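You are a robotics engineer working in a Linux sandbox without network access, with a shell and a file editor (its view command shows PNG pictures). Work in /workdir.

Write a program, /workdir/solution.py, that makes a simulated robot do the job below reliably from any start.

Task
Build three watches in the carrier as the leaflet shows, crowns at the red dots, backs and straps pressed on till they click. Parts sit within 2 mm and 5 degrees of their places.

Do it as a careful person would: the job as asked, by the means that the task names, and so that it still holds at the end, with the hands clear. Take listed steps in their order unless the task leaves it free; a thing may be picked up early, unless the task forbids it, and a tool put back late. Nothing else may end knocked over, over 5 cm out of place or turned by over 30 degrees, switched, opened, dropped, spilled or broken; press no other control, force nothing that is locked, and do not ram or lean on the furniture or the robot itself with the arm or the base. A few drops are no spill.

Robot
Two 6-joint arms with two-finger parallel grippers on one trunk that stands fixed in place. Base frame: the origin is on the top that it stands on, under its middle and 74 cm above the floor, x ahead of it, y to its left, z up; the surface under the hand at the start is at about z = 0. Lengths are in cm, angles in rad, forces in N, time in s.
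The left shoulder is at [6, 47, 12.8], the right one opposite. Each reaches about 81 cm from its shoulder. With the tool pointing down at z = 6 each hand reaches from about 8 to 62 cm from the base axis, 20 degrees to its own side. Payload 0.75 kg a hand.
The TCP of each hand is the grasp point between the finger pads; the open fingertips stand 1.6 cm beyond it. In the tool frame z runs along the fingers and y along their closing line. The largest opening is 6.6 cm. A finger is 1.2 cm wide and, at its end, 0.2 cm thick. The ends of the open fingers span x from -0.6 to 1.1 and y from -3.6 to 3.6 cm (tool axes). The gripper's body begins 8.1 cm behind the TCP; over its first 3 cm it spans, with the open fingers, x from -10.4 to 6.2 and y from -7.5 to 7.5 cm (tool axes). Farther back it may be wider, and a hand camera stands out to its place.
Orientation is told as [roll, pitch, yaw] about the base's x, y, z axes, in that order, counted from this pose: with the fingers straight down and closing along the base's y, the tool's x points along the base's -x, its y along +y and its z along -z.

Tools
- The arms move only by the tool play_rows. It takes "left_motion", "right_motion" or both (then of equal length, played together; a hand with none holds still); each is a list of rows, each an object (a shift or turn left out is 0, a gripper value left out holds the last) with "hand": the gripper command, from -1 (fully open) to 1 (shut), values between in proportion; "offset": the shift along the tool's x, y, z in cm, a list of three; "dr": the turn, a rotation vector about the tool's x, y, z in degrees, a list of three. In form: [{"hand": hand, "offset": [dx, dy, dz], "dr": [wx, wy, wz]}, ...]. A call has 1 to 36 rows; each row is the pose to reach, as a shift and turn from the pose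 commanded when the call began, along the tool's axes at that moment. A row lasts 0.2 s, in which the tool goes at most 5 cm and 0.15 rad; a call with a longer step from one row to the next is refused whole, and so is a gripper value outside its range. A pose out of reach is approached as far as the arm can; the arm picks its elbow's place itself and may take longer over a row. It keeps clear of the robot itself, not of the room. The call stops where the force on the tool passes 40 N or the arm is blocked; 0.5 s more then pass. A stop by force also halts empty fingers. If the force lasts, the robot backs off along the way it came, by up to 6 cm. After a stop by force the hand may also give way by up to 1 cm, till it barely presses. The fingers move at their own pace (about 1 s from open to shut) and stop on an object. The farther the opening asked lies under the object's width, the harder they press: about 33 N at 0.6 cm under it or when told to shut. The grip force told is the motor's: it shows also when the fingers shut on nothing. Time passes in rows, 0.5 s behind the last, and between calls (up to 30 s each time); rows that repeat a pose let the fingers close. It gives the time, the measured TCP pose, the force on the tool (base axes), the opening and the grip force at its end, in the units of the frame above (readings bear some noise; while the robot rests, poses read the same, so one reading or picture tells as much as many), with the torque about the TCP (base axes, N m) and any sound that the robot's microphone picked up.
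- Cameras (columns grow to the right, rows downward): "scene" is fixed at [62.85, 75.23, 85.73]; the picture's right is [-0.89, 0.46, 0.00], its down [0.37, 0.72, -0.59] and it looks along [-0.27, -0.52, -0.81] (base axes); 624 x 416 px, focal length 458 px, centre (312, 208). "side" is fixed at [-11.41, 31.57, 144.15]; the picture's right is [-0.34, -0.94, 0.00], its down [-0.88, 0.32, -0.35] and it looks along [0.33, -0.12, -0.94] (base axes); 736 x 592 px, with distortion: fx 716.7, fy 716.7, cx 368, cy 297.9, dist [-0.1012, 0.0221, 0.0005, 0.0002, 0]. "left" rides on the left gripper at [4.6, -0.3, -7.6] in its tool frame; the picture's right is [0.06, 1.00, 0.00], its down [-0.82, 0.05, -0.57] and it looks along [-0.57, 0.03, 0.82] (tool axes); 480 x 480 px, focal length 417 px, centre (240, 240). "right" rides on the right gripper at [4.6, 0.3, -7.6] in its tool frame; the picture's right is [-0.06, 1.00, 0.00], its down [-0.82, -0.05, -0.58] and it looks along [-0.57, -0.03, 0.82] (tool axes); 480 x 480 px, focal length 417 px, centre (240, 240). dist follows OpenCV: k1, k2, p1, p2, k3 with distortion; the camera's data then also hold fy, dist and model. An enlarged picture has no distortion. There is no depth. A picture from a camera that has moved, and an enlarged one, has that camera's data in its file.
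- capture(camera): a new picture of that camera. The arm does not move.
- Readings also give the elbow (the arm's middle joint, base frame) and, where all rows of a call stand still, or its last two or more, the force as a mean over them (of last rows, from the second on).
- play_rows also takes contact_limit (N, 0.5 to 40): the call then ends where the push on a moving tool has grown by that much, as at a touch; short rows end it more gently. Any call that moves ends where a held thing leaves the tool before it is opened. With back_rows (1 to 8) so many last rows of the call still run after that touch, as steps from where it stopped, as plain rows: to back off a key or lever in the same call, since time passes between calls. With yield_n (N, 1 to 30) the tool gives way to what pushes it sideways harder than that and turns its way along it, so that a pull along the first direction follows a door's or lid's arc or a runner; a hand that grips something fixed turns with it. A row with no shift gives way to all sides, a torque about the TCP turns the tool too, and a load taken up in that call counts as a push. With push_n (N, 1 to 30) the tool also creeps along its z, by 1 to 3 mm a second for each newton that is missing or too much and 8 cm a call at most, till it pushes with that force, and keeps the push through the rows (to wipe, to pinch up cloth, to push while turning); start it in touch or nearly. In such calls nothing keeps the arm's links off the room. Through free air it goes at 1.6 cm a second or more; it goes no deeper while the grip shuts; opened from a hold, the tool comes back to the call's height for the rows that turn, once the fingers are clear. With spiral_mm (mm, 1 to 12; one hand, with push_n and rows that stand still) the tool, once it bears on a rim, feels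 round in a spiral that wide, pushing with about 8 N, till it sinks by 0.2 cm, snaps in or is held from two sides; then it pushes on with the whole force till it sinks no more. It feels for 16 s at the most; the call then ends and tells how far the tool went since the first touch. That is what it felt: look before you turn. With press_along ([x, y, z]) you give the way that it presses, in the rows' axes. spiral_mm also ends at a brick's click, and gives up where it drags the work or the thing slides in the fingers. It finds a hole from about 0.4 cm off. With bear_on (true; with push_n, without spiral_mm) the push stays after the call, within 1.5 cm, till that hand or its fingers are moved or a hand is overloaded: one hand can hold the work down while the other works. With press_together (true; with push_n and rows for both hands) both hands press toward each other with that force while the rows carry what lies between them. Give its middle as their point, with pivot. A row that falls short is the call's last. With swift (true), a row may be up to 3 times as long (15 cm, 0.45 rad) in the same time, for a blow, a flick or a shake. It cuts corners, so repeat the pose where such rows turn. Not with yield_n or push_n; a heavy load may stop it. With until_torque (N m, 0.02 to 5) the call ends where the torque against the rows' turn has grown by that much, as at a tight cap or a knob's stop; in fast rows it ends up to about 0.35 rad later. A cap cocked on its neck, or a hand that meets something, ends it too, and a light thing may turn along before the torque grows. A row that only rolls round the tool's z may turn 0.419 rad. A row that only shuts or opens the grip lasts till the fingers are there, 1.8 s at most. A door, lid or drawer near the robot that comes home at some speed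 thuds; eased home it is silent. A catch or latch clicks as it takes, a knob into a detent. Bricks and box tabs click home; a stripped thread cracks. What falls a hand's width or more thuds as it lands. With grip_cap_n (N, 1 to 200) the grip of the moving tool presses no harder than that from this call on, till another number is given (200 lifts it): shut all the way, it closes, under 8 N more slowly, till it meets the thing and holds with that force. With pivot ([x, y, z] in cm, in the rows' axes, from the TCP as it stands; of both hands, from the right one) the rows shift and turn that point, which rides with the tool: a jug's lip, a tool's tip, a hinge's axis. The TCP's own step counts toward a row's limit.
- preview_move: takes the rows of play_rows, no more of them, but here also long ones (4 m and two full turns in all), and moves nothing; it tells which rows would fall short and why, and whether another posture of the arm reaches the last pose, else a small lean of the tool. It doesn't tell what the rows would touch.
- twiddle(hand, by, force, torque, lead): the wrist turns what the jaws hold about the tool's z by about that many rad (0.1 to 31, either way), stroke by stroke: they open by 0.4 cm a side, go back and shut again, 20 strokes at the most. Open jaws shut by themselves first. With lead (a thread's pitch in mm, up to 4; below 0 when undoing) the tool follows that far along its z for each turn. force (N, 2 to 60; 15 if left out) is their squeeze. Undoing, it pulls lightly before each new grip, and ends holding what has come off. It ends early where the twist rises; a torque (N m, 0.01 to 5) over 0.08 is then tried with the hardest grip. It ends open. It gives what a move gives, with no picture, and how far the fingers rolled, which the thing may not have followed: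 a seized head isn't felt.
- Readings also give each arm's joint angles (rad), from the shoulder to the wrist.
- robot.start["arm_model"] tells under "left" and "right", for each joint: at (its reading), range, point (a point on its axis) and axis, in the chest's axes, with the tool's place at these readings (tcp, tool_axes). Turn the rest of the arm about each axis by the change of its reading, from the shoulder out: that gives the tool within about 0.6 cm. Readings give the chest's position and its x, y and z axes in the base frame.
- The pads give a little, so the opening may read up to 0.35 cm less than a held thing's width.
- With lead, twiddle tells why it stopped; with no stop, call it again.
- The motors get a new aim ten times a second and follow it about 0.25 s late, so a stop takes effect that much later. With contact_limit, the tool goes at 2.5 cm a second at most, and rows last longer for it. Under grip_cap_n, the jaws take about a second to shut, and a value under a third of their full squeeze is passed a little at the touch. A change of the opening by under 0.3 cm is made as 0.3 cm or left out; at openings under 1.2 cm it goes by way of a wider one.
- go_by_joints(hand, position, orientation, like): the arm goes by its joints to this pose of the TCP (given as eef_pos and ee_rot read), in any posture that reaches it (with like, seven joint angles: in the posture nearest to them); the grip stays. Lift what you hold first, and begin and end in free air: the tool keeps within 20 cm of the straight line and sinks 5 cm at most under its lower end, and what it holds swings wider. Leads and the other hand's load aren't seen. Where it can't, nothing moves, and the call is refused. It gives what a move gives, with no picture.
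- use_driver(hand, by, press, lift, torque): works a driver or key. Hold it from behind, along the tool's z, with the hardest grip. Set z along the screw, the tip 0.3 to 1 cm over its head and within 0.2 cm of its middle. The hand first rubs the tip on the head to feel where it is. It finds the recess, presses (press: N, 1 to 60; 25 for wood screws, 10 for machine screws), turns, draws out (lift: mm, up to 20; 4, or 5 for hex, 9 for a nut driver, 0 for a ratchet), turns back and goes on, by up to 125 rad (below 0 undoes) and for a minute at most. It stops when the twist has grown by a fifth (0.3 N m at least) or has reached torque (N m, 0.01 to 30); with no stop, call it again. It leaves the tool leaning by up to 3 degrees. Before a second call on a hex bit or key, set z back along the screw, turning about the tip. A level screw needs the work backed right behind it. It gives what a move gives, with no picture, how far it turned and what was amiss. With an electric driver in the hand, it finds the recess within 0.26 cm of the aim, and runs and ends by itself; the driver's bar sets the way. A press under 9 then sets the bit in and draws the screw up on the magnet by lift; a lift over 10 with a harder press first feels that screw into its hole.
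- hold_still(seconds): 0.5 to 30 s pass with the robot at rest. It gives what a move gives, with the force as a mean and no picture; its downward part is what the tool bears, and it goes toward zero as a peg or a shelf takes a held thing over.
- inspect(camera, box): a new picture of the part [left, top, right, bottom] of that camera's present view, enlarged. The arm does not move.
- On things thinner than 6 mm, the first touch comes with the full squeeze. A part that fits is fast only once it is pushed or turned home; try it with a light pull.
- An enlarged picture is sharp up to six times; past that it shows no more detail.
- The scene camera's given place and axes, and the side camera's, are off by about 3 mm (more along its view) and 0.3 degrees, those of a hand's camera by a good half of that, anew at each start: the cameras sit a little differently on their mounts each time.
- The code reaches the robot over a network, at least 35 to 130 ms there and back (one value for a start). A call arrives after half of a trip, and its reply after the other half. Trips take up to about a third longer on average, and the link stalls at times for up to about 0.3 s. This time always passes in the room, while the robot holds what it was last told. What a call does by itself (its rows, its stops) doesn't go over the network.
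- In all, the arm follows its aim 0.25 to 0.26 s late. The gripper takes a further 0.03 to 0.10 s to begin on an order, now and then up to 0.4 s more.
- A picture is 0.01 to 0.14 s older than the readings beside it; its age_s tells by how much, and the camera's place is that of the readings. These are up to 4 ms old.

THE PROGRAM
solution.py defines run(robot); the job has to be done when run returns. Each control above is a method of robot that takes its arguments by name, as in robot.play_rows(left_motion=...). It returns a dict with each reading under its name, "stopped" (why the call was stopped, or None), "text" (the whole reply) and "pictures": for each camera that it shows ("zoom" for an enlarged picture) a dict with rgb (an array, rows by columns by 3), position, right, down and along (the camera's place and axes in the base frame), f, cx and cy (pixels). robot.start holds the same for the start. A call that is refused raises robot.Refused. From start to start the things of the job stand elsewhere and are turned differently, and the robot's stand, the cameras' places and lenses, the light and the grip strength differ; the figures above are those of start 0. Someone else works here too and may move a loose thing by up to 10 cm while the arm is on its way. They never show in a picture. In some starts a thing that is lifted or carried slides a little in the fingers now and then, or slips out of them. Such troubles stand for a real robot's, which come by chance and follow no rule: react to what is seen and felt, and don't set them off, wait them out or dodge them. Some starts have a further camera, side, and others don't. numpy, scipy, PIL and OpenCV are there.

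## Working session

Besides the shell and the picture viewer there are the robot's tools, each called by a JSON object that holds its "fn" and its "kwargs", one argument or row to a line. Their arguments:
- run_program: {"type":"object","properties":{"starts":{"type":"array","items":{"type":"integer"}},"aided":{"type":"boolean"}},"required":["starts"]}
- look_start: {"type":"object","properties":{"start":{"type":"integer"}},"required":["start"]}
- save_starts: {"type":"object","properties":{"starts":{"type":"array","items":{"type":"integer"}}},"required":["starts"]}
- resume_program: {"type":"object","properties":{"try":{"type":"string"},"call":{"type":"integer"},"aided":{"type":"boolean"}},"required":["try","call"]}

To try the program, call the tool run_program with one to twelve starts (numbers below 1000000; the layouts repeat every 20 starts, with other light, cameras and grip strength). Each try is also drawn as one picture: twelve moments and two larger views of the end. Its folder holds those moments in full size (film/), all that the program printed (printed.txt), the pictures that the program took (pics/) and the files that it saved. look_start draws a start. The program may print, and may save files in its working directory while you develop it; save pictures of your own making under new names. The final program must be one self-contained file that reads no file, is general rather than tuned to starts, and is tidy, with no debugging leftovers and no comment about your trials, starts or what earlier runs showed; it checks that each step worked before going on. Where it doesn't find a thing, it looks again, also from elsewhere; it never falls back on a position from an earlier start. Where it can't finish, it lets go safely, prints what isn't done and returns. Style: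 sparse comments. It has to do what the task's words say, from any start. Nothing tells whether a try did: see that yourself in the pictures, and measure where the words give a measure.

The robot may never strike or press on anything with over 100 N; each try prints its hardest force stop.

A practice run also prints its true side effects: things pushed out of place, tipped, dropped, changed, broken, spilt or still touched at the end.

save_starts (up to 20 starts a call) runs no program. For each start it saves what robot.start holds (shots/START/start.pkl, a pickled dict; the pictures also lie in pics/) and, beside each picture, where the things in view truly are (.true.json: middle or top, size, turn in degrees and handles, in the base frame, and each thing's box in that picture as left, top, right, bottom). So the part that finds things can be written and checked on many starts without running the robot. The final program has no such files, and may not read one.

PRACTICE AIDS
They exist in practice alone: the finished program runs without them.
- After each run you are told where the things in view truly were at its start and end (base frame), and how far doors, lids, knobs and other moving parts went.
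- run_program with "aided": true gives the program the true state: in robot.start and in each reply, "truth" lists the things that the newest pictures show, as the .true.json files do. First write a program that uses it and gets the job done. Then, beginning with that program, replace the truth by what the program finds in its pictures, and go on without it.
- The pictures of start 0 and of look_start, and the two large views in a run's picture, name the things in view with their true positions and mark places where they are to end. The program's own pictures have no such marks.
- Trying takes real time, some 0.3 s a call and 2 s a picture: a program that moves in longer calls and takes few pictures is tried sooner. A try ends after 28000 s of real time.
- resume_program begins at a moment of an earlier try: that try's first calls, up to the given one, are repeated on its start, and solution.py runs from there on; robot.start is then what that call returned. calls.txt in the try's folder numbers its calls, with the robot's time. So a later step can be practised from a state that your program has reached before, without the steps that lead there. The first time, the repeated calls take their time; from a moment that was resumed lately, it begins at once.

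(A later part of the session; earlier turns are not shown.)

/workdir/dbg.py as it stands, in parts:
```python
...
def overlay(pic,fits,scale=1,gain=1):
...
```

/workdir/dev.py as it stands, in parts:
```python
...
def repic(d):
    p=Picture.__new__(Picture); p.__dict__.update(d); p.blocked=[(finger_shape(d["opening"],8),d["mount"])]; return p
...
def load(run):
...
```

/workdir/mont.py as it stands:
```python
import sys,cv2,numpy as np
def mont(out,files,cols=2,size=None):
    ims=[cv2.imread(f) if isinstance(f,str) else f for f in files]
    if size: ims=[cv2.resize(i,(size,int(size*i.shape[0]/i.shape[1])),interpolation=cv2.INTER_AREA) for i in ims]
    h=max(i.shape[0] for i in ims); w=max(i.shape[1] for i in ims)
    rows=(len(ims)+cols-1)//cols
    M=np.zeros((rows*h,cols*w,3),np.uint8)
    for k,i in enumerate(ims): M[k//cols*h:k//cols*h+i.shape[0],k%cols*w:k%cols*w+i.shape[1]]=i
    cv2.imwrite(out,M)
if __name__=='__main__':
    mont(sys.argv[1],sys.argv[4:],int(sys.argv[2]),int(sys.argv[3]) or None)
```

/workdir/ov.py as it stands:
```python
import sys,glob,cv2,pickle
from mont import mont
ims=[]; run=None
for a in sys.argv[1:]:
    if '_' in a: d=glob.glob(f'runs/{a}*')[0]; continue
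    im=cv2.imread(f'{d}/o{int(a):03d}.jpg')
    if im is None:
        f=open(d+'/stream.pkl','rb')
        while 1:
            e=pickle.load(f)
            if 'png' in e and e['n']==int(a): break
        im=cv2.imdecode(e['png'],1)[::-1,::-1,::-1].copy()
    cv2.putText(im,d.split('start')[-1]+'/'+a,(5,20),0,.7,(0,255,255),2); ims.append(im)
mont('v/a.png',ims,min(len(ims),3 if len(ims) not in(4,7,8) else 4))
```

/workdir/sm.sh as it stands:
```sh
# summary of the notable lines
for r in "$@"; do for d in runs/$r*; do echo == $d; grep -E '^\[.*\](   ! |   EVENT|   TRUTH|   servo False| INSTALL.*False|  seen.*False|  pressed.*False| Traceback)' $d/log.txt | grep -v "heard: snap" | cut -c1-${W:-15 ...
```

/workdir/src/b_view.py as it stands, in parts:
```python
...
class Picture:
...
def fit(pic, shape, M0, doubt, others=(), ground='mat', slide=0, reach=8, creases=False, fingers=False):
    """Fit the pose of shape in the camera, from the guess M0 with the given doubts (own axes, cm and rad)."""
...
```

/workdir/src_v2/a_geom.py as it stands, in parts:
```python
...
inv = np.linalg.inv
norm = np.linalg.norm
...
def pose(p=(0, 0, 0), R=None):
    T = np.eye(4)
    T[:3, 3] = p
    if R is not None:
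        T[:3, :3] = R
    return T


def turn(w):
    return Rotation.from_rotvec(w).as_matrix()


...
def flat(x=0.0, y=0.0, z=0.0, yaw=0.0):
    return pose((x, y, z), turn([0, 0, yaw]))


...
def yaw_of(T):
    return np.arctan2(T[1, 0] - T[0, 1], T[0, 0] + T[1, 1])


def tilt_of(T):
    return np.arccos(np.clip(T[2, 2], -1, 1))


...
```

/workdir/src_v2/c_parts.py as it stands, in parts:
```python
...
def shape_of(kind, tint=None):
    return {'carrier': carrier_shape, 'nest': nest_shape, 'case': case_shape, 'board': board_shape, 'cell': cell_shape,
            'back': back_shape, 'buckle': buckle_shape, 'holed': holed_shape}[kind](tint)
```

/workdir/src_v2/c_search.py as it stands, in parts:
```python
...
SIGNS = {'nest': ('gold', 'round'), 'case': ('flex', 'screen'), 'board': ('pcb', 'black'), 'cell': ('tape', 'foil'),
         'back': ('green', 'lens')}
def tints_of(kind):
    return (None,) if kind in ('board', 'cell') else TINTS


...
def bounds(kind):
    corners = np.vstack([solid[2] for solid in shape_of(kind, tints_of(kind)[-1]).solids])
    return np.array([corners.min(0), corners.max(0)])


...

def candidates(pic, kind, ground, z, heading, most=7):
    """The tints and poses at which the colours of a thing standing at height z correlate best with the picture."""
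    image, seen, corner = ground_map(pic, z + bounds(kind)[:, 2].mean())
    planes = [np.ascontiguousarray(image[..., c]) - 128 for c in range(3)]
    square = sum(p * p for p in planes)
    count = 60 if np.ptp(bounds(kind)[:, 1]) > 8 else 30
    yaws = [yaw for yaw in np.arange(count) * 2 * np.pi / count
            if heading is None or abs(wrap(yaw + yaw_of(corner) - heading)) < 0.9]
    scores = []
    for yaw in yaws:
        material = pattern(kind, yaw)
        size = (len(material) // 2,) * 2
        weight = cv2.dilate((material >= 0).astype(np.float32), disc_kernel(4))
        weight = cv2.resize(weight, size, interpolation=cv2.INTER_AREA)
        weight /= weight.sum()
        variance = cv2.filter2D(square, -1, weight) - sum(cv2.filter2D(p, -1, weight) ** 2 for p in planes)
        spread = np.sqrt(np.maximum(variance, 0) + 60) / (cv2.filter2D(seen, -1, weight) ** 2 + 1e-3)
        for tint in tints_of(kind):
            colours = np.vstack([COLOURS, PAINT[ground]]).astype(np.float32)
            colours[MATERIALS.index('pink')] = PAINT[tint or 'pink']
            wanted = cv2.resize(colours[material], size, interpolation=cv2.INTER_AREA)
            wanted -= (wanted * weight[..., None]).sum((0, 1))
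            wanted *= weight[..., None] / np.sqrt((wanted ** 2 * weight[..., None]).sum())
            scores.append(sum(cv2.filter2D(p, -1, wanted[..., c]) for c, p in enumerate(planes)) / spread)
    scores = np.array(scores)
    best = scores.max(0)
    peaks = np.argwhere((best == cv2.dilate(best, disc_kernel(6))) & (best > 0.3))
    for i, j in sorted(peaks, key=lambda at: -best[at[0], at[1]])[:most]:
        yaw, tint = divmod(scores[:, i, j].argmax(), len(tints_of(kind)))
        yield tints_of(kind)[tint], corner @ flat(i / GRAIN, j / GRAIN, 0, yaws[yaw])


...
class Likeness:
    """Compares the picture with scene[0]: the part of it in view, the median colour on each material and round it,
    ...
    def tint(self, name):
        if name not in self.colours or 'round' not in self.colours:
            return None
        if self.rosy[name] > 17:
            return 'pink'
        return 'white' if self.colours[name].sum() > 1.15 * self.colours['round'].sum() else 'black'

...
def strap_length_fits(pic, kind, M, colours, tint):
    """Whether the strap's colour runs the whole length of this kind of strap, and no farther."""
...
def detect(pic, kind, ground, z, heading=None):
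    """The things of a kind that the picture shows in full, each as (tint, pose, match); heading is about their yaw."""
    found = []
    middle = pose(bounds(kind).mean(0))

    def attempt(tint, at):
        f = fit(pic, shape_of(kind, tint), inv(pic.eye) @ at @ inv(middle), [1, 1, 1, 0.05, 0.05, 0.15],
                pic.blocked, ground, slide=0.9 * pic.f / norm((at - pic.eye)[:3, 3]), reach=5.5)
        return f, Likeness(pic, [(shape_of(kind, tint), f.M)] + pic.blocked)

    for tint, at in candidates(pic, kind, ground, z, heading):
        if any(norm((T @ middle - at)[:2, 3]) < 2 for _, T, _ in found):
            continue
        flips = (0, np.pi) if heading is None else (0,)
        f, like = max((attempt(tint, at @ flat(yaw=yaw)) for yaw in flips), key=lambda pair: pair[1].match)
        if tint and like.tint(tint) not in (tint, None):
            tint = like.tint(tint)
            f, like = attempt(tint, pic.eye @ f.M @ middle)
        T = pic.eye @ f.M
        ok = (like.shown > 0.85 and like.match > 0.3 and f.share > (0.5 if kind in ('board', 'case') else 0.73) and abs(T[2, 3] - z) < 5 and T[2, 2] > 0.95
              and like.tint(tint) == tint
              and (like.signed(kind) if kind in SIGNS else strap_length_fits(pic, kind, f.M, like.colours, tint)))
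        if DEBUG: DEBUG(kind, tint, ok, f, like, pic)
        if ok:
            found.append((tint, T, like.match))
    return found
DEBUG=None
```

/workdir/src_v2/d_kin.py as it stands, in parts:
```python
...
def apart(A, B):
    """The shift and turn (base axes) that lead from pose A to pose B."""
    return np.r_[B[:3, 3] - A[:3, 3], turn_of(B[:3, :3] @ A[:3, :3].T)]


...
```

```bash
cd /workdir && sort -k2 -n mem.txt | tail -2; N=40 W=250 sh sm.sh 042; grep -h "INSTALL" runs/042*/log.txt | awk '{print $NF}' | sort -n | tail -1; grep -h -E "seen.* cell.*(True|False)|CELL|TOP" runs/042*/log.txt | cut -c13-100 | paste -s -d' ' | sed 's/ seen p/\n p/g; s/  */ /g'
```

```text
02:28:15 915 3068 0.32
02:28:35 917 3067 0.30
== runs/042_start40
[ 149 c85]   servo False p33 [ 0.07 -0.05  0.14] [-1.4 -0.3 -0.3] r 47
[ 284 c193]   servo False p77 [-0.04 -0.06  0.06] [ 0.4  0.6 -0.1] r 54
[ 294 c207]   servo False p85 [-0.05 -0.13  0.05] [-0.   0.9 -0.3] r 54
[ 307 c223]  seen p93 cell [ 0.02 -0.06  0.19] [-0.6 -0.3 -0. ] False
[ 405 c319]  seen p140 cell [-0.01  0.05  0.15] [0.5 0.7 0.8] False
[ 644 c479]   ! pick the left arm was stopped: stopped in row 3 (left hand): the held thing left the tool; the commanded pose is now the measured one
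[ 650 c489]   TRUTH back black [35.0, 18.0, 2.6] y-90.0 t0; white [25.4, 6.0, 1.3] y-90.0 t0; pink [35.0, 2.0, 2.6] y-90.0 t0 trail [[26.0, 6.0], [26.0, 6.0], [26.0, 6.0]]
== runs/042_start43
[ 189 c101]   ! put the right arm was stopped: stopped in row 27 (right hand): the held thing left the tool; the commanded pose is now the measured one
[ 193 c109]   TRUTH case black [35.0, -2.1, 1.9] y-90.0 t0; white [26.4, -6.7, 2.0] y3.0 t11; pink [35.0, -18.1, 1.9] y-90.0 t0 trail [[24.0, -8.0], [22.0, -7.0], [17.0, -6.0]]
[ 508 c325]  seen p122 cell [-0.01  0.04  0.16] [-0.6  0.3 -0.2] False
[ 664 c457]  seen p189 cell [-0.01  0.13  0.19] [1.4 0.4 0.4] False
[ 681 c470]  seen p194 cell [-0.11  0.14 -0.04] [-0.9  0.1 -0.3] False
[ 698 c483]  seen p199 cell [-0.12  0.15 -0.08] [-0.7 -0.2 -0.5] False
[ 714 c496]  seen p204 cell [-0.12  0.13 -0.08] [-0.7 -0.1 -0.7] False
[ 730 c513]   servo False p214 [0.13 0.05 0.12] [-0.4  0.  -0.5] r 47
[ 730 c513]   ! pick the fingers did not get down round the cell of the white watch
[ 760 c535]   ! pick the right arm was stopped: stopped in row 4 (right hand): the held thing left the tool; the commanded pose is now the measured one
[ 763 c542]   TRUTH cell silver [34.7, -2.0, 2.0] y-92.0 t0; silver [34.8, -17.9, 2.1] y-91.0 t1; silver [34.7, -9.9, 2.0] y-90.0 t0 trail [[35.0, -11.0], [35.0, -11.0], [35.0, -11.0]]
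[ 781 c551]  seen p228 cell [-0.13  1.04 -0.  ] [0.6 3.8 0.8] False
[ 790 c559]   ! servo the cell of the white watch is not where it was put
[ 790 c559]   ! pick the cell of the white watch is not where it was put
[ 792 c564]   TRUTH cell silver [34.7, -2.0, 2.0] y-92.0 t0; silver [34.8, -17.9, 2.1] y-91.0 t1; silver [34.7, -9.9, 2.0] y-90.0 t0 trail [[36.0, -11.0]]
[ 814 c576]   ! find the cell of the white watch is not where it was let go
[ 814 c580]   TRUTH cell silver [34.7, -2.0, 2.0] y-92.0 t0; silver [34.8, -17.9, 2.1] y-91.0 t1; silver [34.7, -9.9, 2.0] y-90.0 t0 trail [[34.0, -11.0]]
[ 856 c604]  seen p248 cell [-0.12  0.18  0.08] [ 2.  -0.6 -0.7] False
[ 872 c617]  seen p253 cell [-0.11  0.15  0.08] [ 1.9 -0.5 -0.7] False
[ 888 c632] INSTALL cell of the white watch False real 889 MB 186
== runs/042_start47
[  64 c38]   servo False p14 [ 0.12 -0.06  0.15] [-0.2 -0.4 -0.1] r 49
[ 340 c234]   servo False p93 [-0.08 -0.05  0.07] [-0.   0.7  0.1] r 49
[ 411 c308]   servo False p128 [ 0.09 -0.07 -0.02] [-0.3 -0.2 -0.2] r 35
[ 674 c520]   servo False p209 [0.03 0.01 0.3 ] [ 0.4 -1.   0.5] r 60
[ 682 c529]   servo False p213 [0.09 0.05 0.27] [ 0.4 -0.8 -0.1] r 60
== runs/042_start58
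[ 347 c202]   ! put the left arm was stopped: stopped in row 16 (left hand): the held thing left the tool; the commanded pose is now the measured one
[ 349 c208]   TRUTH cell silver [28.8, 8.9, 1.8] y-87.0 t29; silver [36.8, 29.8, 1.5] y-97.0 t0; silver [35.9, 22.3, 1.5] y-97.0 t0 trail [[28.0, 6.0], [32.0, 20.0], [38.0, 37.0]]
[ 412 c261]  seen p102 cell [-0.04  0.21  0.07] [0.3 2.5 1.4] False
[ 428 c275]  seen p108 cell [0.05 0.32 0.2 ] [ 8.7 -0.   1.7] False
[ 450 c292]   ! pick the fingers missed the cell of the pink watch
[ 524 c356]  seen p145 cell [ 0.05 -0.05 -0.05] [-1.2 -3.4  0.4] False
[ 576 c405]  seen p168 cell [-0.03 -0.03  0.14] [-0.9  0.3  0.6] False
[ 684 c477]   ! put the right arm was stopped: stopped in row 13 (right hand): the held thing left the tool; the commanded pose is now the measured one
[ 688 c485]   TRUTH back black [27.0, -20.7, 0.7] y-114.0 t12; white [31.4, -23.4, 1.6] y-109.0 t0; pink [35.0, -8.0, 2.6] y-90.0 t0 trail [[27.0, -18.0], [27.0, -25.0], [26.0, -37.0]]
[ 933 c552]   ! find the back of the black watch was not found
[ 933 c552] INSTALL back of the black watch False real 977 MB 199
[1150 c689]  pressed buckle strap of the black watch False
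[1408 c849]   ! put the right arm was stopped: stopped in row 6 (right hand): the held thing left the tool; the commanded pose is now the measured one
[1410 c855]   TRUTH holed black [43.3, 8.0, 2.1] y-90.0 t0; white [42.3, -26.9, 1.3] y-113.0 t0; pink [43.2, -8.1, 2.1] y-90.0 t0 trail [[42.0, -25.0], [42.0, -25.0], [43.0, -28.0]]
239

 p93 cell [ 0.02 -0.06 0.19] [-0.6 -0.3 -0. ] False CELL [[34.7, 1.9, 2.2]] TOP [ 8.13 -0.46 0.81] 
 p98 cell [-0.02 -0.02 -0.02] [-0.6 1.1 0.7] True CELL [[34.6, 2.1, 2.0]] 
 p118 cell [-0.01 0.1 -0.01] [ 0.6 -0.6 -0.2] True CELL [[34.7, 17.9, 2.2]] TOP [-7.94 -0.15 0.8 ] 
 p124 cell [-0.08 0.01 -0.08] [-1.5 -0.6 0.1] True CELL [[34.7, 18.1, 2.0]] 
 p140 cell [-0.01 0.05 0.15] [0.5 0.7 0.8] False CELL [[34.7, 9.9, 2.2]] TOP [ 0.2 -0.29 0.81] 
 p145 cell [-0.1 -0.01 -0.04] [-0.3 1. 0.6] True CELL [[34.6, 10.1, 2.0]] 
 p122 cell [-0.01 0.04 0.16] [-0.6 0.3 -0.2] False CELL [[34.7, -18.0, 2.2]] TOP [ 8.05 -0.24 0.89] 
 p127 cell [-0.06 0.09 -0.02] [-1.1 -0.2 -0.6] True CELL [[34.8, -17.9, 2.1]] 
 p145 cell [0. 0.05 0.01] [-0.7 -0.7 0.3] True CELL [[34.7, -2.0, 2.2]] TOP [-7.9 -0.26 0.85] 
 p151 cell [ 0.01 0. -0.01] [-1.7 -0.8 -1. ] True CELL [[34.7, -2.0, 2.0]] 
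 p189 cell [-0.01 0.13 0.19] [1.4 0.4 0.4] False CELL [[34.8, -10.1, 2.2]] TOP [ 0.22 -0.21 0.88] 
 p194 cell [-0.11 0.14 -0.04] [-0.9 0.1 -0.3] False CELL [[34.8, -9.9, 2.1]] TOP [-0.12 -0.05 0.8 ] 
 p199 cell [-0.12 0.15 -0.08] [-0.7 -0.2 -0.5] False CELL [[34.8, -9.9, 2.0]] TOP [-0.04 -0.06 0.83] 
 p204 cell [-0.12 0.13 -0.08] [-0.7 -0.1 -0.7] False CELL [[34.8, -9.9, 2.0]] 
 p228 cell [-0.13 1.04 -0. ] [0.6 3.8 0.8] False CELL [[34.7, -9.9, 2.0]] 
 p242 cell [-0.11 0.07 0.03] [ 1.3 0.2 -0.8] True CELL [[34.7, -9.9, 2.0]] TOP [-0. -0.28 0.83] 
 p248 cell [-0.12 0.18 0.08] [ 2. -0.6 -0.7] False CELL [[34.8, -9.9, 2.0]] TOP [ 0.08 -0.27 0.82] 
 p253 cell [-0.11 0.15 0.08] [ 1.9 -0.5 -0.7] False CELL [[34.7, -9.9, 2.0]] TOP [ 0.02 -0.34 0.81] 
 p258 cell [-0.12 0.09 -0.02] [ 1.2 -0.6 -1. ] True CELL [[34.7, -9.9, 2.0]] 
 p99 cell [0.03 0.01 0.09] [-0.1 0.5 0.4] True CELL [[24.7, 2.0, 2.2]] TOP [ 8.07 -0.33 0.84] 
 p106 cell [-0.01 0.09 -0.08] [-0.5 0.1 -0.1] True CELL [[24.8, 2.0, 2.0]] 
 p136 cell [0.03 0.07 0.07] [ 0.6 -0.2 -0.5] True CELL [[24.7, 17.9, 2.2]] TOP [-7.79 -0.11 1. ] 
 p142 cell [-0.04 0.11 0.01] [ 0.3 0.9 -0.5] True CELL [[24.7, 18.1, 2.2]] 
 p160 cell [ 0.01 -0.01 0.11] [-0.1 1. 0.1] True CELL [[24.6, 10.0, 2.2]] TOP [-0.03 -0.26 0.83] 
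 p166 cell [-0. -0.01 -0.07] [-0.4 0.1 -0.3] True CELL [[24.5, 10.1, 2.0]] 
 p102 cell [-0.04 0.21 0.07] [0.3 2.5 1.4] False CELL [[35.0, -7.9, 2.2]] TOP [ 7.94 -0.21 1.02] 
 p108 cell [0.05 0.32 0.2 ] [ 8.7 -0. 1.7] False CELL [[35.0, -8.1, 2.2]] TOP [ 8.38 -0.16 0.88] 
 p121 cell [ 0.03 0.06 -0.02] [0.6 1. 0.1] True CELL [[34.7, -7.9, 2.1]] 
 p139 cell [0.03 0.07 0.06] [ 0.6 -0.5 -0.3] True CELL [[34.7, 8.0, 2.2]] TOP [-8.03 -0.32 0.92] 
 p145 cell [ 0.05 -0.05 -0.05] [-1.2 -3.4 0.4] False CELL [[34.5, 8.0, 2.1]] TOP [-7.9 -0.44 0.82] 
 p150 cell [ 0.04 -0.11 -0.01] [-1.9 -0.2 -0.1] True CELL [[34.5, 8.1, 2.0]] 
 p168 cell [-0.03 -0.03 0.14] [-0.9 0.3 0.6] False CELL [[34.6, 0.1, 2.2]] TOP [-0.07 -0.41 0.8 ] 
 p174 cell [-0.08 0.03 -0.05] [-0.5 -0.1 -0.4] True CELL [[34.6, 0.2, 2.0]]
```

```bash
cd /workdir && grep -B3 -A12 "c477\]   ! put" runs/042_start58/log.txt | cut -c1-150; grep -B14 -A22 "c689\]  pressed" runs/042_start58/log.txt | cut -c1-150 | grep -v "fit p"
```

```text
[ 678 c475]    fingers 0.00 -> 4.44 7.4 [ 25.75 -37.09   1.48  68.59]
[ 680 c476]  picked back of the black watch right heading 180 lean 0 opening 4.44 7.5 [-0.11 -0.    0.03] [ 0.  -0.3 -0. ]
[ 684 c477]    EVENT stopped in row 13 (right hand): the held thing left the tool; the commanded pose is now th []
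[ 684 c477]   ! put the right arm was stopped: stopped in row 13 (right hand): the held thing left the tool; the commanded pose is now the measured on
[ 685 c478]    fingers 0.00 -> 0.63 0.2 [ 27.53 -13.73   5.49  82.74]
[ 686 c479]    fingers 0.00 -> 0.0 24.0 [ 27.54 -13.73   5.5   82.74]
[ 687 c480]    fingers 0.00 -> 0.0 23.9 [ 27.54 -13.72   5.5   82.74]
[ 688 c485]   TRUTH back black [27.0, -20.7, 0.7] y-114.0 t12; white [31.4, -23.4, 1.6] y-109.0 t0; pink [35.0, -8.0, 2.6] y-90.0 t0 trail [[27.0, -18
[ 732 c499]   guess [  26.75  -20.58    0.43 -117.65]
[ 776 c511]   guess [  27.49  -20.61    0.88 -111.  ]
[ 933 c552]   ! find the back of the black watch was not found
[ 933 c552] INSTALL back of the black watch False real 977 MB 199
[ 933 c552]   guess [  31.33  -23.32    1.41 -109.63]
[ 945 c555] FOUND back of the white watch [  31.57  -23.19    1.49 -109.75] p227
[ 948 c557]     fit p228 back share 1.00 n 255 err 0.26 moved [ 0.08 -0.07 -0.17] [-0.1 -0.3  0.3]
[ 950 c558]    fingers 5.40 -> 5.39 0.1 [ 31.62 -23.17   4.8   70.4 ]
[1132 c676]   servo True p267 [-0.07  0.   -0.08] [0.6 0.9 0.1] r 48
[1135 c678]    press [0.5, 0.0, 9.1] [34.33  7.68  2.64 91.1 ]
[1136 c679]    press [-4.0, 5.0, 12.0] [34.31  7.68  2.6  91.1 ]
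[1138 c680]    press [1.4, -3.2, 21.2] [34.26  7.68  2.5  91.27]
[1140 c681]    press [3.3, -2.9, 21.4] [34.28  7.74  2.43 91.21]
[1141 c682]    press [0.2, -1.5, 27.4] [34.24  7.72  2.44 90.98]
[1143 c683]    press [-0.8, 0.0, 28.2] [34.19  7.72  2.47 91.09]
[1144 c684]    press [2.6, -2.8, 32.5] [34.18  7.72  2.46 91.09]
[1145 c685]    press [4.3, -5.4, 38.0] [34.18  7.72  2.45 91.09]
[1147 c686]    press [2.2, -3.8, 0.2] [34.22  7.76  2.53 91.09]
[1150 c689]  seen p268 buckle [-0.04  0.05 -0.08] [ 0.5 -0.6  0.8] True
[1150 c689]  pressed buckle strap of the black watch False
[1155 c693]   servo True p270 [ 0.07 -0.06  0.05] [ 0.4  0.4 -0.1] r 48
[1158 c695]    press [-0.3, -0.1, 9.1] [34.41  7.74  2.57 91.5 ]
[1160 c696]    press [-2.4, 2.5, 13.0] [34.4   7.74  2.56 91.5 ]
[1161 c697]    press [3.2, -4.2, 19.0] [34.38  7.74  2.55 91.5 ]
[1163 c698]    press [0.9, -2.4, 21.9] [34.36  7.73  2.54 91.28]
[1164 c699]    press [7.0, -8.2, 31.6] [34.33  7.74  2.5  91.39]
[1166 c700]    press [4.9, -8.5, 35.2] [34.32  7.75  2.5  91.39]
[1168 c701]    EVENT  ['heard: snap']
[1168 c701]    press [-3.0, 4.3, -2.3] [34.34  7.78  2.61 91.51]
[1171 c704]  seen p271 buckle [-0.03  0.13 -0.06] [ 0.2 -0.3  0.7] True
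[1171 c704]  pressed buckle strap of the black watch True
[1171 c704] INSTALL buckle strap of the black watch True real 1221 MB 199
[1171 c704]   guess [  47.82  -25.38    1.1  -111.2 ]
[1181 c707] FOUND buckle strap of the white watch [  48.06  -25.23    1.   -111.07] p272
[1186 c710]    fingers 3.20 -> 3.29 0.0 [ 45.19 -24.17   4.32 -21.08]
```

```bash
cd /workdir && grep "c47[0-6]\]" runs/042_start58/log.txt | grep -o "p[0-9]*" | tail -1; python ov.py 042_start58 194 195 196 197 198 199 200 201
```

```text
p[ WARN:0@0.011] global loadsave.cpp:275 findDecoder imread_('runs/042_start58/o194.jpg'): can't open/read file: check file path/integrity
[ WARN:0@0.038] global loadsave.cpp:275 findDecoder imread_('runs/042_start58/o195.jpg'): can't open/read file: check file path/integrity
[ WARN:0@0.054] global loadsave.cpp:275 findDecoder imread_('runs/042_start58/o196.jpg'): can't open/read file: check file path/integrity
[ WARN:0@0.069] global loadsave.cpp:275 findDecoder imread_('runs/042_start58/o197.jpg'): can't open/read file: check file path/integrity
[ WARN:0@0.084] global loadsave.cpp:275 findDecoder imread_('runs/042_start58/o198.jpg'): can't open/read file: check file path/integrity
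[ WARN:0@0.099] global loadsave.cpp:275 findDecoder imread_('runs/042_start58/o199.jpg'): can't open/read file: check file path/integrity
[ WARN:0@0.114] global loadsave.cpp:275 findDecoder imread_('runs/042_start58/o200.jpg'): can't open/read file: check file path/integrity
[ WARN:0@0.129] global loadsave.cpp:275 findDecoder imread_('runs/042_start58/o201.jpg'): can't open/read file: check file path/integrity
```

View /workdir/v/a.png

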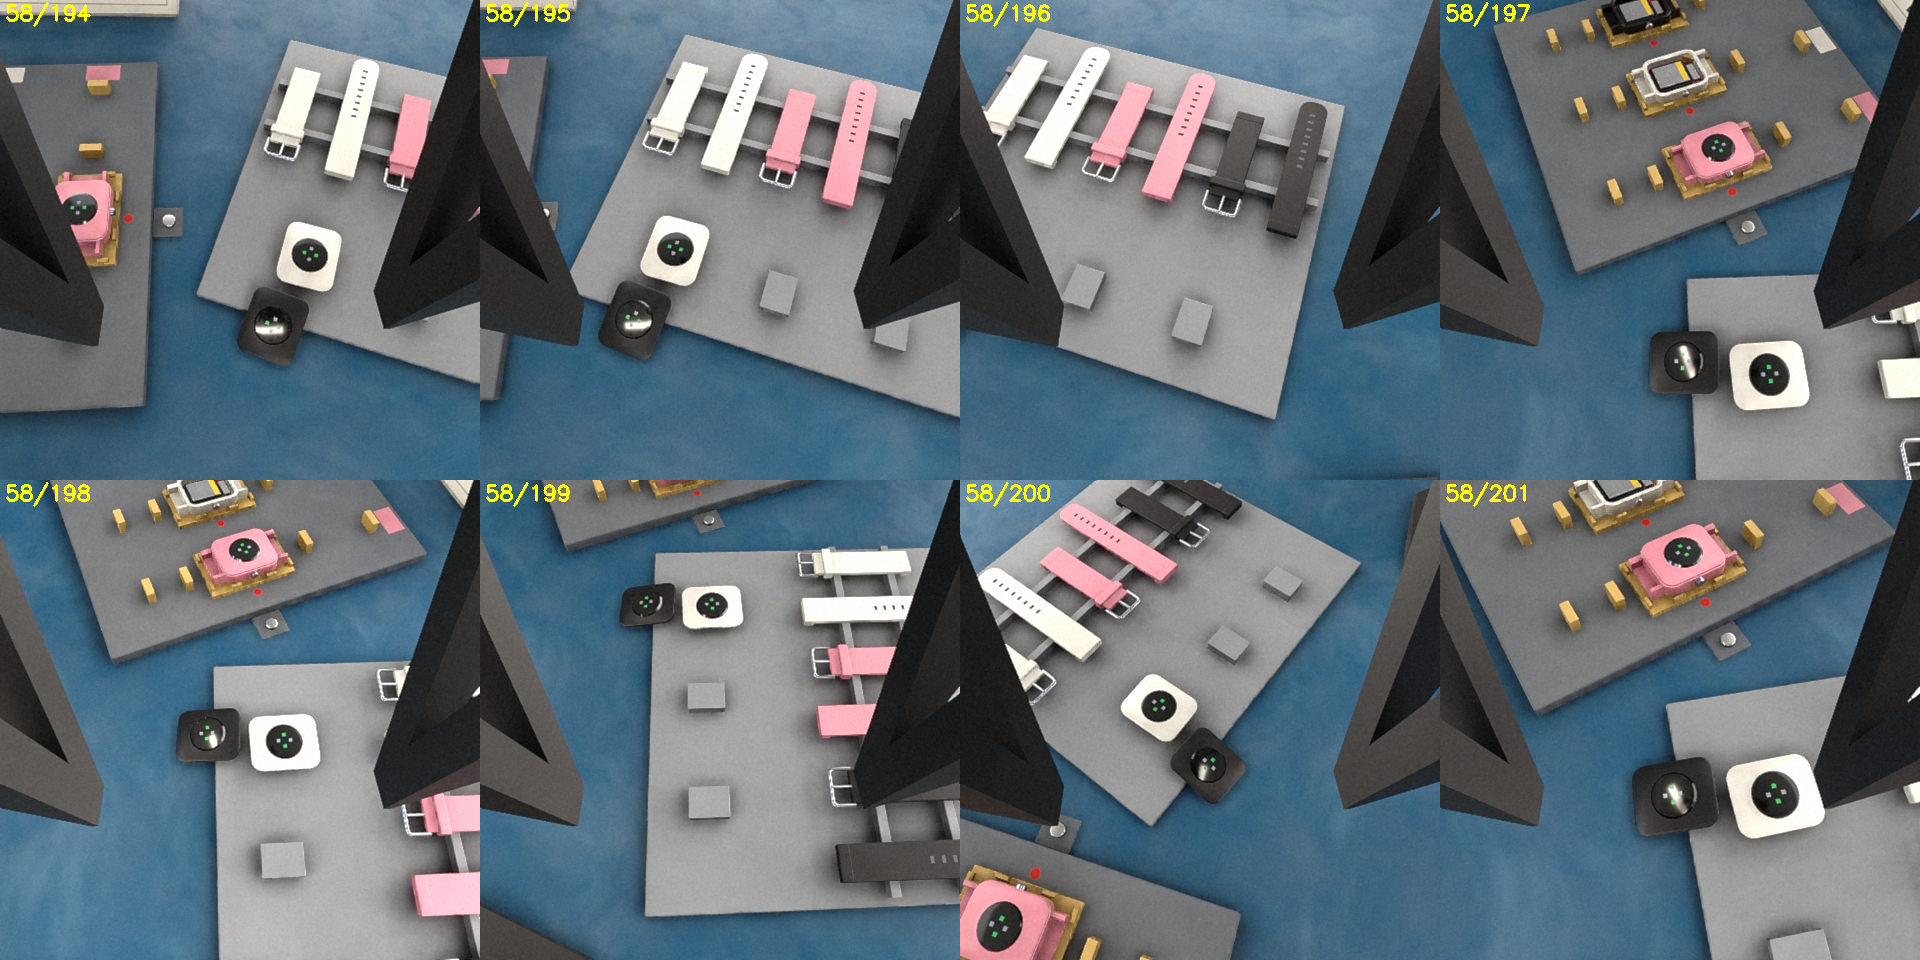

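```bash
cd /workdir && cat td.py dbg.py mont.py; python - <<'P'
s=open('src/c_search.py').read()
def rep(a,b,n=1):
    global s
    assert s.count(a)==n,(a,s.count(a))
    s=s.replace(a,b)
rep("def candidates(pic, kind, ground, z, heading, most=7):","def candidates(pic, kind, tints, ground, z, heading=None, most=7):")
rep("        for tint in tints_of(kind):\n            colours","        for tint in tints:\n            colours")
rep("len(tints_of(kind)))\n        yield tints_of(kind)[tint],","len(tints))\n        yield tints[tint],")
rep("candidates(pic, kind, ground, z, heading):\n        if any","candidates(pic, kind, tints_of(kind), ground, z, heading):\n        if any")
rep("DEBUG=None","""

def strays(pic, kind, tint, wanted):
    \"\"\"Where the picture may show a dropped thing, lying anyhow, each as (pose, merit); wanted(middle) picks the places.\"\"\"
    shape, middle = shape_of(kind, tint), pose(bounds(kind).mean(0))
    slope = np.minimum(0.45, 2.2 / np.ptp(bounds(kind), axis=0))
    tilts = [(0, 0, 0), (slope[1], 0, 0), (-slope[1], 0, 0), (0, slope[0], 0), (0, -slope[0], 0)]
    yaws = (0, np.pi) if kind in ('buckle', 'holed') else np.arange(2 if kind == 'back' else 4) * np.pi / 2
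    places = []
    for ground in ('plate', 'mat', 'tray'):
        for _, at in candidates(pic, kind, (tint,), ground, 1.0, most=5):
            if wanted(at[:3, 3]) and not any(norm(apart(at, T)[:3]) < 1 and abs(np.sin(yaw_of(at) - yaw_of(T))) < 0.3 for T in places):
                places.append(at)
    for at in places:
        def attempt(M, slide):
            return fit(pic, shape, M, [1, 1, 1, 0.2, 0.2, 0.2], pic.blocked, 'plate', slide, 8)
        slide = 0.7 * pic.f / norm((at - pic.eye)[:3, 3])
        fits = [attempt(inv(pic.eye) @ at @ flat(yaw=yaw) @ pose(R=turn(tilt)) @ inv(middle), slide) for yaw in yaws for tilt in tilts]
        fits = [attempt(f.M, 0) for f in sorted(fits, key=lambda f: -f.count * f.share)[:4]]
        f, like = max(((f, Likeness(pic, [(shape, f.M)] + pic.blocked)) for f in fits), key=lambda pair: pair[0].share + pair[1].match)
        T = pic.eye @ f.M
        signed = like.signed(kind) if kind in SIGNS else tint in like.colours and strap_length_fits(pic, kind, f.M, like.colours, tint)
        merit = f.share + like.match + 0.3 * signed
        ok = like.shown > 0.7 and like.tint(tint) == tint and abs((T @ middle)[2, 3] - 1.5) < 3.5 and T[2, 2] > 0.5
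        if DEBUG: DEBUG(kind, tint, ok, f, like, pic, signed)
        if ok and merit > 1.1:
            yield T, merit
DEBUG=None""")
open('src/c_search.py','w').write(s)
P
cat > ts.py <<'P'
from dev import *
import json
def raw(path,opening=6.6):
    d=json.load(open(path.replace('.png','.json'))); d['rgb']=cv2.imread(path)[...,::-1]
    return d
def show(pics,kind,tint,out='v/a.png'):
    global DEBUG
    import dev
    ims=[]
    for p in pics:
        fs=[]
        def dbg(kind,tint,ok,f,like,pic,signed):
            T=pic.eye@f.M@pose(bounds(kind).mean(0))
            print('   ',ok,'share %.2f n %d match %.2f shown %.2f'%(f.share,f.count,like.match,like.shown),signed,like.tint(tint),np.round(T[:3,3],1),'yaw %.0f tilt %.0f'%(deg(yaw_of(T)),deg(tilt_of(T))))
            if ok and f.share+like.match+0.3*signed>0.9: fs.append(f)
        dev.DEBUG=dbg; t=time.time(); r=list(strays(p,kind,tint,lambda at:True)); print(getattr(p,'n',0),'%.1fs'%(time.time()-t))
        ims.append(overlay(p,fs,1,1.2)[::-1,::-1].copy())
    mont(out,ims,3)
if __name__=='__main__':
    pics,L=load('042_start58')
    ps=[repic(pics[n]) for n in (194,198,201)]
    for f in ('495_right','501_right','507_left'):
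        p=Picture(raw(f'runs/041_start25/pics/{f}.png')); p.eye=p.told; q=ps[0]; p.blocked=q.blocked; ps.append(p)
    show(ps,'back','black')
P
cat runs/041_start25/pics/495_right.json | head -c 600; python ts.py
```

```text
from dev import *
import dev
from truth import truth
NAMES={'case':'watch case','board':'main board','cell':'watch cell','back':'back cover','buckle':'buckle','holed':'holed'}
GZ={'nest':('plate',1.4),'case':('mat',0),'board':('tray',1.3),'cell':('tray',1.3),'back':('tray',1.3),'buckle':('tray',1),'holed':('tray',1)}
kinds=sys.argv[1].split(','); ns=[int(a) for a in sys.argv[2:]] or SURV
for kind in kinds:
  rows=[]; ims=[]; t0=time.time(); npic=0
  for n in ns:
    tr=[t for t in truth(n-20) if NAMES.get(kind,'zzz') in t['name']]
    if kind=='nest':
        x,y,a=pickle.load(open('carriers.pkl','rb'))[n-20]; tr=[dict(name=t,centre=apply(flat(x,y,1.4,rad(a)),[k,-1,0]),yaw=a) for k,t in zip(LANES,TINTS)]
    if kind in('back','buckle','holed'):
        w,b=[[t for t in tr if c in t['name']][0] for c in('white','black')]
        tr=[w,b,dict(name='pink',centre=(np.array(w['centre'])+b['centre'])/2,yaw=w['yaw'])]
    got=set()
    for v,(s,p) in enumerate(survey(n)):
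        if (s=='left')!=(kind in('case','board','cell')) and kind!='nest': continue
        npic+=1
        def dbg(kind,tint,acc,f,like,pic):
            T=pic.eye@f.M@pose(bounds(kind).mean(0)); ok=False; 
            for k,t in enumerate(tr):
                dy=wrap((yaw_of(T)-rad(t['yaw'])))
                if norm(T[:2,3]-t['centre'][:2])<(4.5 if kind=='case' else 3.7) and abs(dy)<.25 and (tint is None or tint in t['name']): ok=True; 
                else: continue
                if acc: got.add(k)
            if kind!='case' and T[0,3]>pickle.load(open('carriers.pkl','rb'))[n-20][0]+21: return
            c=pic.project(apply(f.M,bounds(kind).mean(0))); R=int(norm(np.ptp(bounds(kind),axis=0))*.7*pic.f/f.M[2,3])
            im=overlay(pic,[f])
            im=cv2.resize(cv2.getRectSubPix(im,(2*R,2*R),tuple(map(float,c)))[::-1,::-1],(150,150),interpolation=cv2.INTER_CUBIC)
            col=(0,255,0) if ok else (0,0,255)
            cv2.putText(im,f'm{like.match:.2f} s{f.share:.2f} {f.count} v{like.shown:.1f}',(2,12),0,.4,col,1); cv2.putText(im,f'{tint} {n}:{v} {getattr(dbg,"note","")}',(2,145),0,.4,col,1); dbg.note=''
            rows.append((ok,acc,like.match,like.shown,im))
        dev.DEBUG=dbg
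        detect(p,kind,*GZ[kind],heading=None if kind=='case' else -np.pi/2)
    print(n,len(got),'/',len(tr),end='; ')
  miss=[r for r in rows if r[0] and not r[1] and r[3]>.85]; false=[r for r in rows if not r[0] and r[1]]
  print(kind,'s/pic %.1f'%((time.time()-t0)/npic),'hit',sum(r[0] and r[1] for r in rows),'miss',len(miss),'false',len(false), 'match',np.round(np.percentile([r[2] for r in rows if r[0] and r[1]],[0,10,50]),2))
  mont(f'v/{kind}.png',[r[-1] for r in (miss[:5 if len(false)>5 else 10-len(false)]+false)[:10]] or [np.zeros((5,5,3),np.uint8)],10)
import numpy as np,cv2
def overlay(pic,fits,scale=1,gain=1):
    im=(255*(pic.rgb[...,::-1]/255)**(1/gain)).astype(np.uint8)
    im=cv2.resize(im,None,fx=scale,fy=scale,interpolation=cv2.INTER_CUBIC)
    for f in fits:
        if not hasattr(f,'marks'): continue
        Y=f.marks.X@f.M[:3,:3].T+f.M[:3,3]
        for uv,g in zip((pic.project(Y)+.5)*scale-.5,f.good):
            cv2.circle(im,tuple(int(v) for v in np.round(uv*8)),8,(0,255,0) if g else (0,0,255),-1,cv2.LINE_AA,3)
    return im
import sys,cv2,numpy as np
def mont(out,files,cols=2,size=None):
    ims=[cv2.imread(f) if isinstance(f,str) else f for f in files]
    if size: ims=[cv2.resize(i,(size,int(size*i.shape[0]/i.shape[1])),interpolation=cv2.INTER_AREA) for i in ims]
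    h=max(i.shape[0] for i in ims); w=max(i.shape[1] for i in ims)
    rows=(len(ims)+cols-1)//cols
    M=np.zeros((rows*h,cols*w,3),np.uint8)
    for k,i in enumerate(ims): M[k//cols*h:k//cols*h+i.shape[0],k%cols*w:k%cols*w+i.shape[1]]=i
    cv2.imwrite(out,M)
if __name__=='__main__':
    mont(sys.argv[1],sys.argv[4:],int(sys.argv[2]),int(sys.argv[3]) or None)
{"position": [11.0, 0.35, 27.41], "right": [0.0568, 0.9978, -0.0344], "down": [0.8137, -0.0263, 0.5807], "along": [0.5785, -0.0609, -0.8134], "f": 417.3, "cx": 240.0, "cy": 240.0, "age_s": 0.047}    False share 0.53 n 49 match 0.25 shown 1.00 False pink [ 42.3 -31.4   1.7] yaw 72 tilt 24
    True share 0.66 n 31 match 0.22 shown 1.00 False black [ 53.6 -12.4   1.5] yaw 86 tilt 7
    True share 0.60 n 56 match 0.12 shown 1.00 False black [ 44.1 -27.1   0.8] yaw 67 tilt 29
    True share 0.37 n 33 match 0.05 shown 1.00 False black [ 21.  -10.5   1.5] yaw -1 tilt 23
    True share 0.67 n 28 match 0.20 shown 1.00 False black [ 52.6 -27.6   1.3] yaw 161 tilt 7
    True share 0.45 n 45 match 0.15 shown 1.00 False black [ 35.7 -25.2   1.3] yaw 160 tilt 25
    True share 0.56 n 54 match 0.20 shown 1.00 False black [ 27.9 -21.4   0.9] yaw 160 tilt 33
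194 2.3s
    True share 0.70 n 51 match 0.19 shown 1.00 False black [35.6 -1.6  1.2] yaw 87 tilt 20
    True share 0.94 n 76 match 0.22 shown 1.00 True black [ 27.2 -20.3   0.9] yaw 63 tilt 16
    True share 0.48 n 47 match 0.18 shown 1.00 False black [ 33.  -14.5   1.1] yaw -111 tilt 27
    True share 0.74 n 65 match 0.26 shown 1.00 False black [ 37.2 -32.5   1.3] yaw 70 tilt 28
    True share 0.42 n 49 match 0.01 shown 0.98 False black [ 21.9 -30.4   1.7] yaw 159 tilt 1
    True share 0.50 n 51 match -0.06 shown 1.00 False black [ 28.  -28.9   1.8] yaw 158 tilt 26
    True share 0.42 n 48 match 0.16 shown 1.00 False black [ 29.6 -26.9   1.6] yaw 157 tilt 21
    True share 0.40 n 51 match 0.08 shown 1.00 False black [ 23.7 -25.8   1.2] yaw 159 tilt 24
198 2.5s
    True share 0.58 n 45 match 0.16 shown 1.00 False black [35.7 -2.4  1.5] yaw 91 tilt 6
    True share 0.88 n 103 match 0.27 shown 1.00 True black [ 27.1 -20.4   0.8] yaw 64 tilt 16
    True share 0.38 n 37 match 0.25 shown 1.00 False black [ 32.  -14.2   1.3] yaw -108 tilt 27
    True share 0.41 n 33 match 0.08 shown 1.00 False black [ 37.5 -17.4   1.6] yaw 66 tilt 26
    True share 0.24 n 31 match 0.10 shown 0.88 False black [ 23.5 -25.4   1.4] yaw 150 tilt 27
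201 1.9s
    True share 0.49 n 20 match 0.24 shown 1.00 False black [40.3 11.9  1.6] yaw 97 tilt 24
    True share 0.50 n 37 match 0.10 shown 1.00 False black [32.2 -5.9  1. ] yaw -1 tilt 26
    True share 0.42 n 28 match 0.07 shown 1.00 False black [30.5 -5.6  1.6] yaw 90 tilt 6
    True share 0.46 n 24 match 0.18 shown 1.00 False black [50.   1.5  0.9] yaw 93 tilt 29
    True share 0.44 n 27 match 0.11 shown 1.00 False black [49.7  8.2  0.9] yaw 89 tilt 31
    True share 0.66 n 61 match 0.13 shown 1.00 False black [29.2  3.1  2.2] yaw -117 tilt 20
    True share 0.72 n 28 match 0.05 shown 1.00 False black [36.7 -1.6  0.4] yaw 67 tilt 26
0 2.1s
    True share 0.39 n 31 match 0.15 shown 1.00 False black [31.6 -5.8  1.1] yaw 0 tilt 13
    True share 0.57 n 47 match 0.14 shown 1.00 True black [29.4  2.4  1.1] yaw 90 tilt 27
    True share 0.36 n 19 match 0.09 shown 1.00 False black [49.9  2.4  1.4] yaw 91 tilt 2
    True share 0.64 n 21 match 0.06 shown 1.00 False black [49.9  7.8  2. ] yaw 4 tilt 20
    True share 0.32 n 33 match 0.06 shown 0.86 False black [16.  -0.3  1.5] yaw 89 tilt 24
    True share 0.51 n 21 match 0.19 shown 1.00 False black [35.8 -1.   0.9] yaw 168 tilt 30
    True share 0.44 n 34 match 0.26 shown 1.00 False black [32.  -6.   1.6] yaw -178 tilt 28
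0 2.2s
    True share 0.51 n 67 match 0.26 shown 1.00 False black [30.6 -3.9  1.2] yaw 88 tilt 4
    True share 0.43 n 13 match 0.12 shown 1.00 False black [37.4 19.5  1.3] yaw 145 tilt 26
    True share 0.72 n 18 match 0.27 shown 1.00 False black [37.4 26.8  1.5] yaw -178 tilt 30
    True share 0.80 n 20 match 0.33 shown 0.95 False black [44.4 27.2  2.1] yaw -37 tilt 31
    True share 0.33 n 9 match 0.14 shown 0.97 False black [31.2 31.3  1.8] yaw -174 tilt 21
    True share 0.64 n 62 match 0.19 shown 1.00 False black [28.9  4.4  3.1] yaw 175 tilt 24
0 2.0s
```

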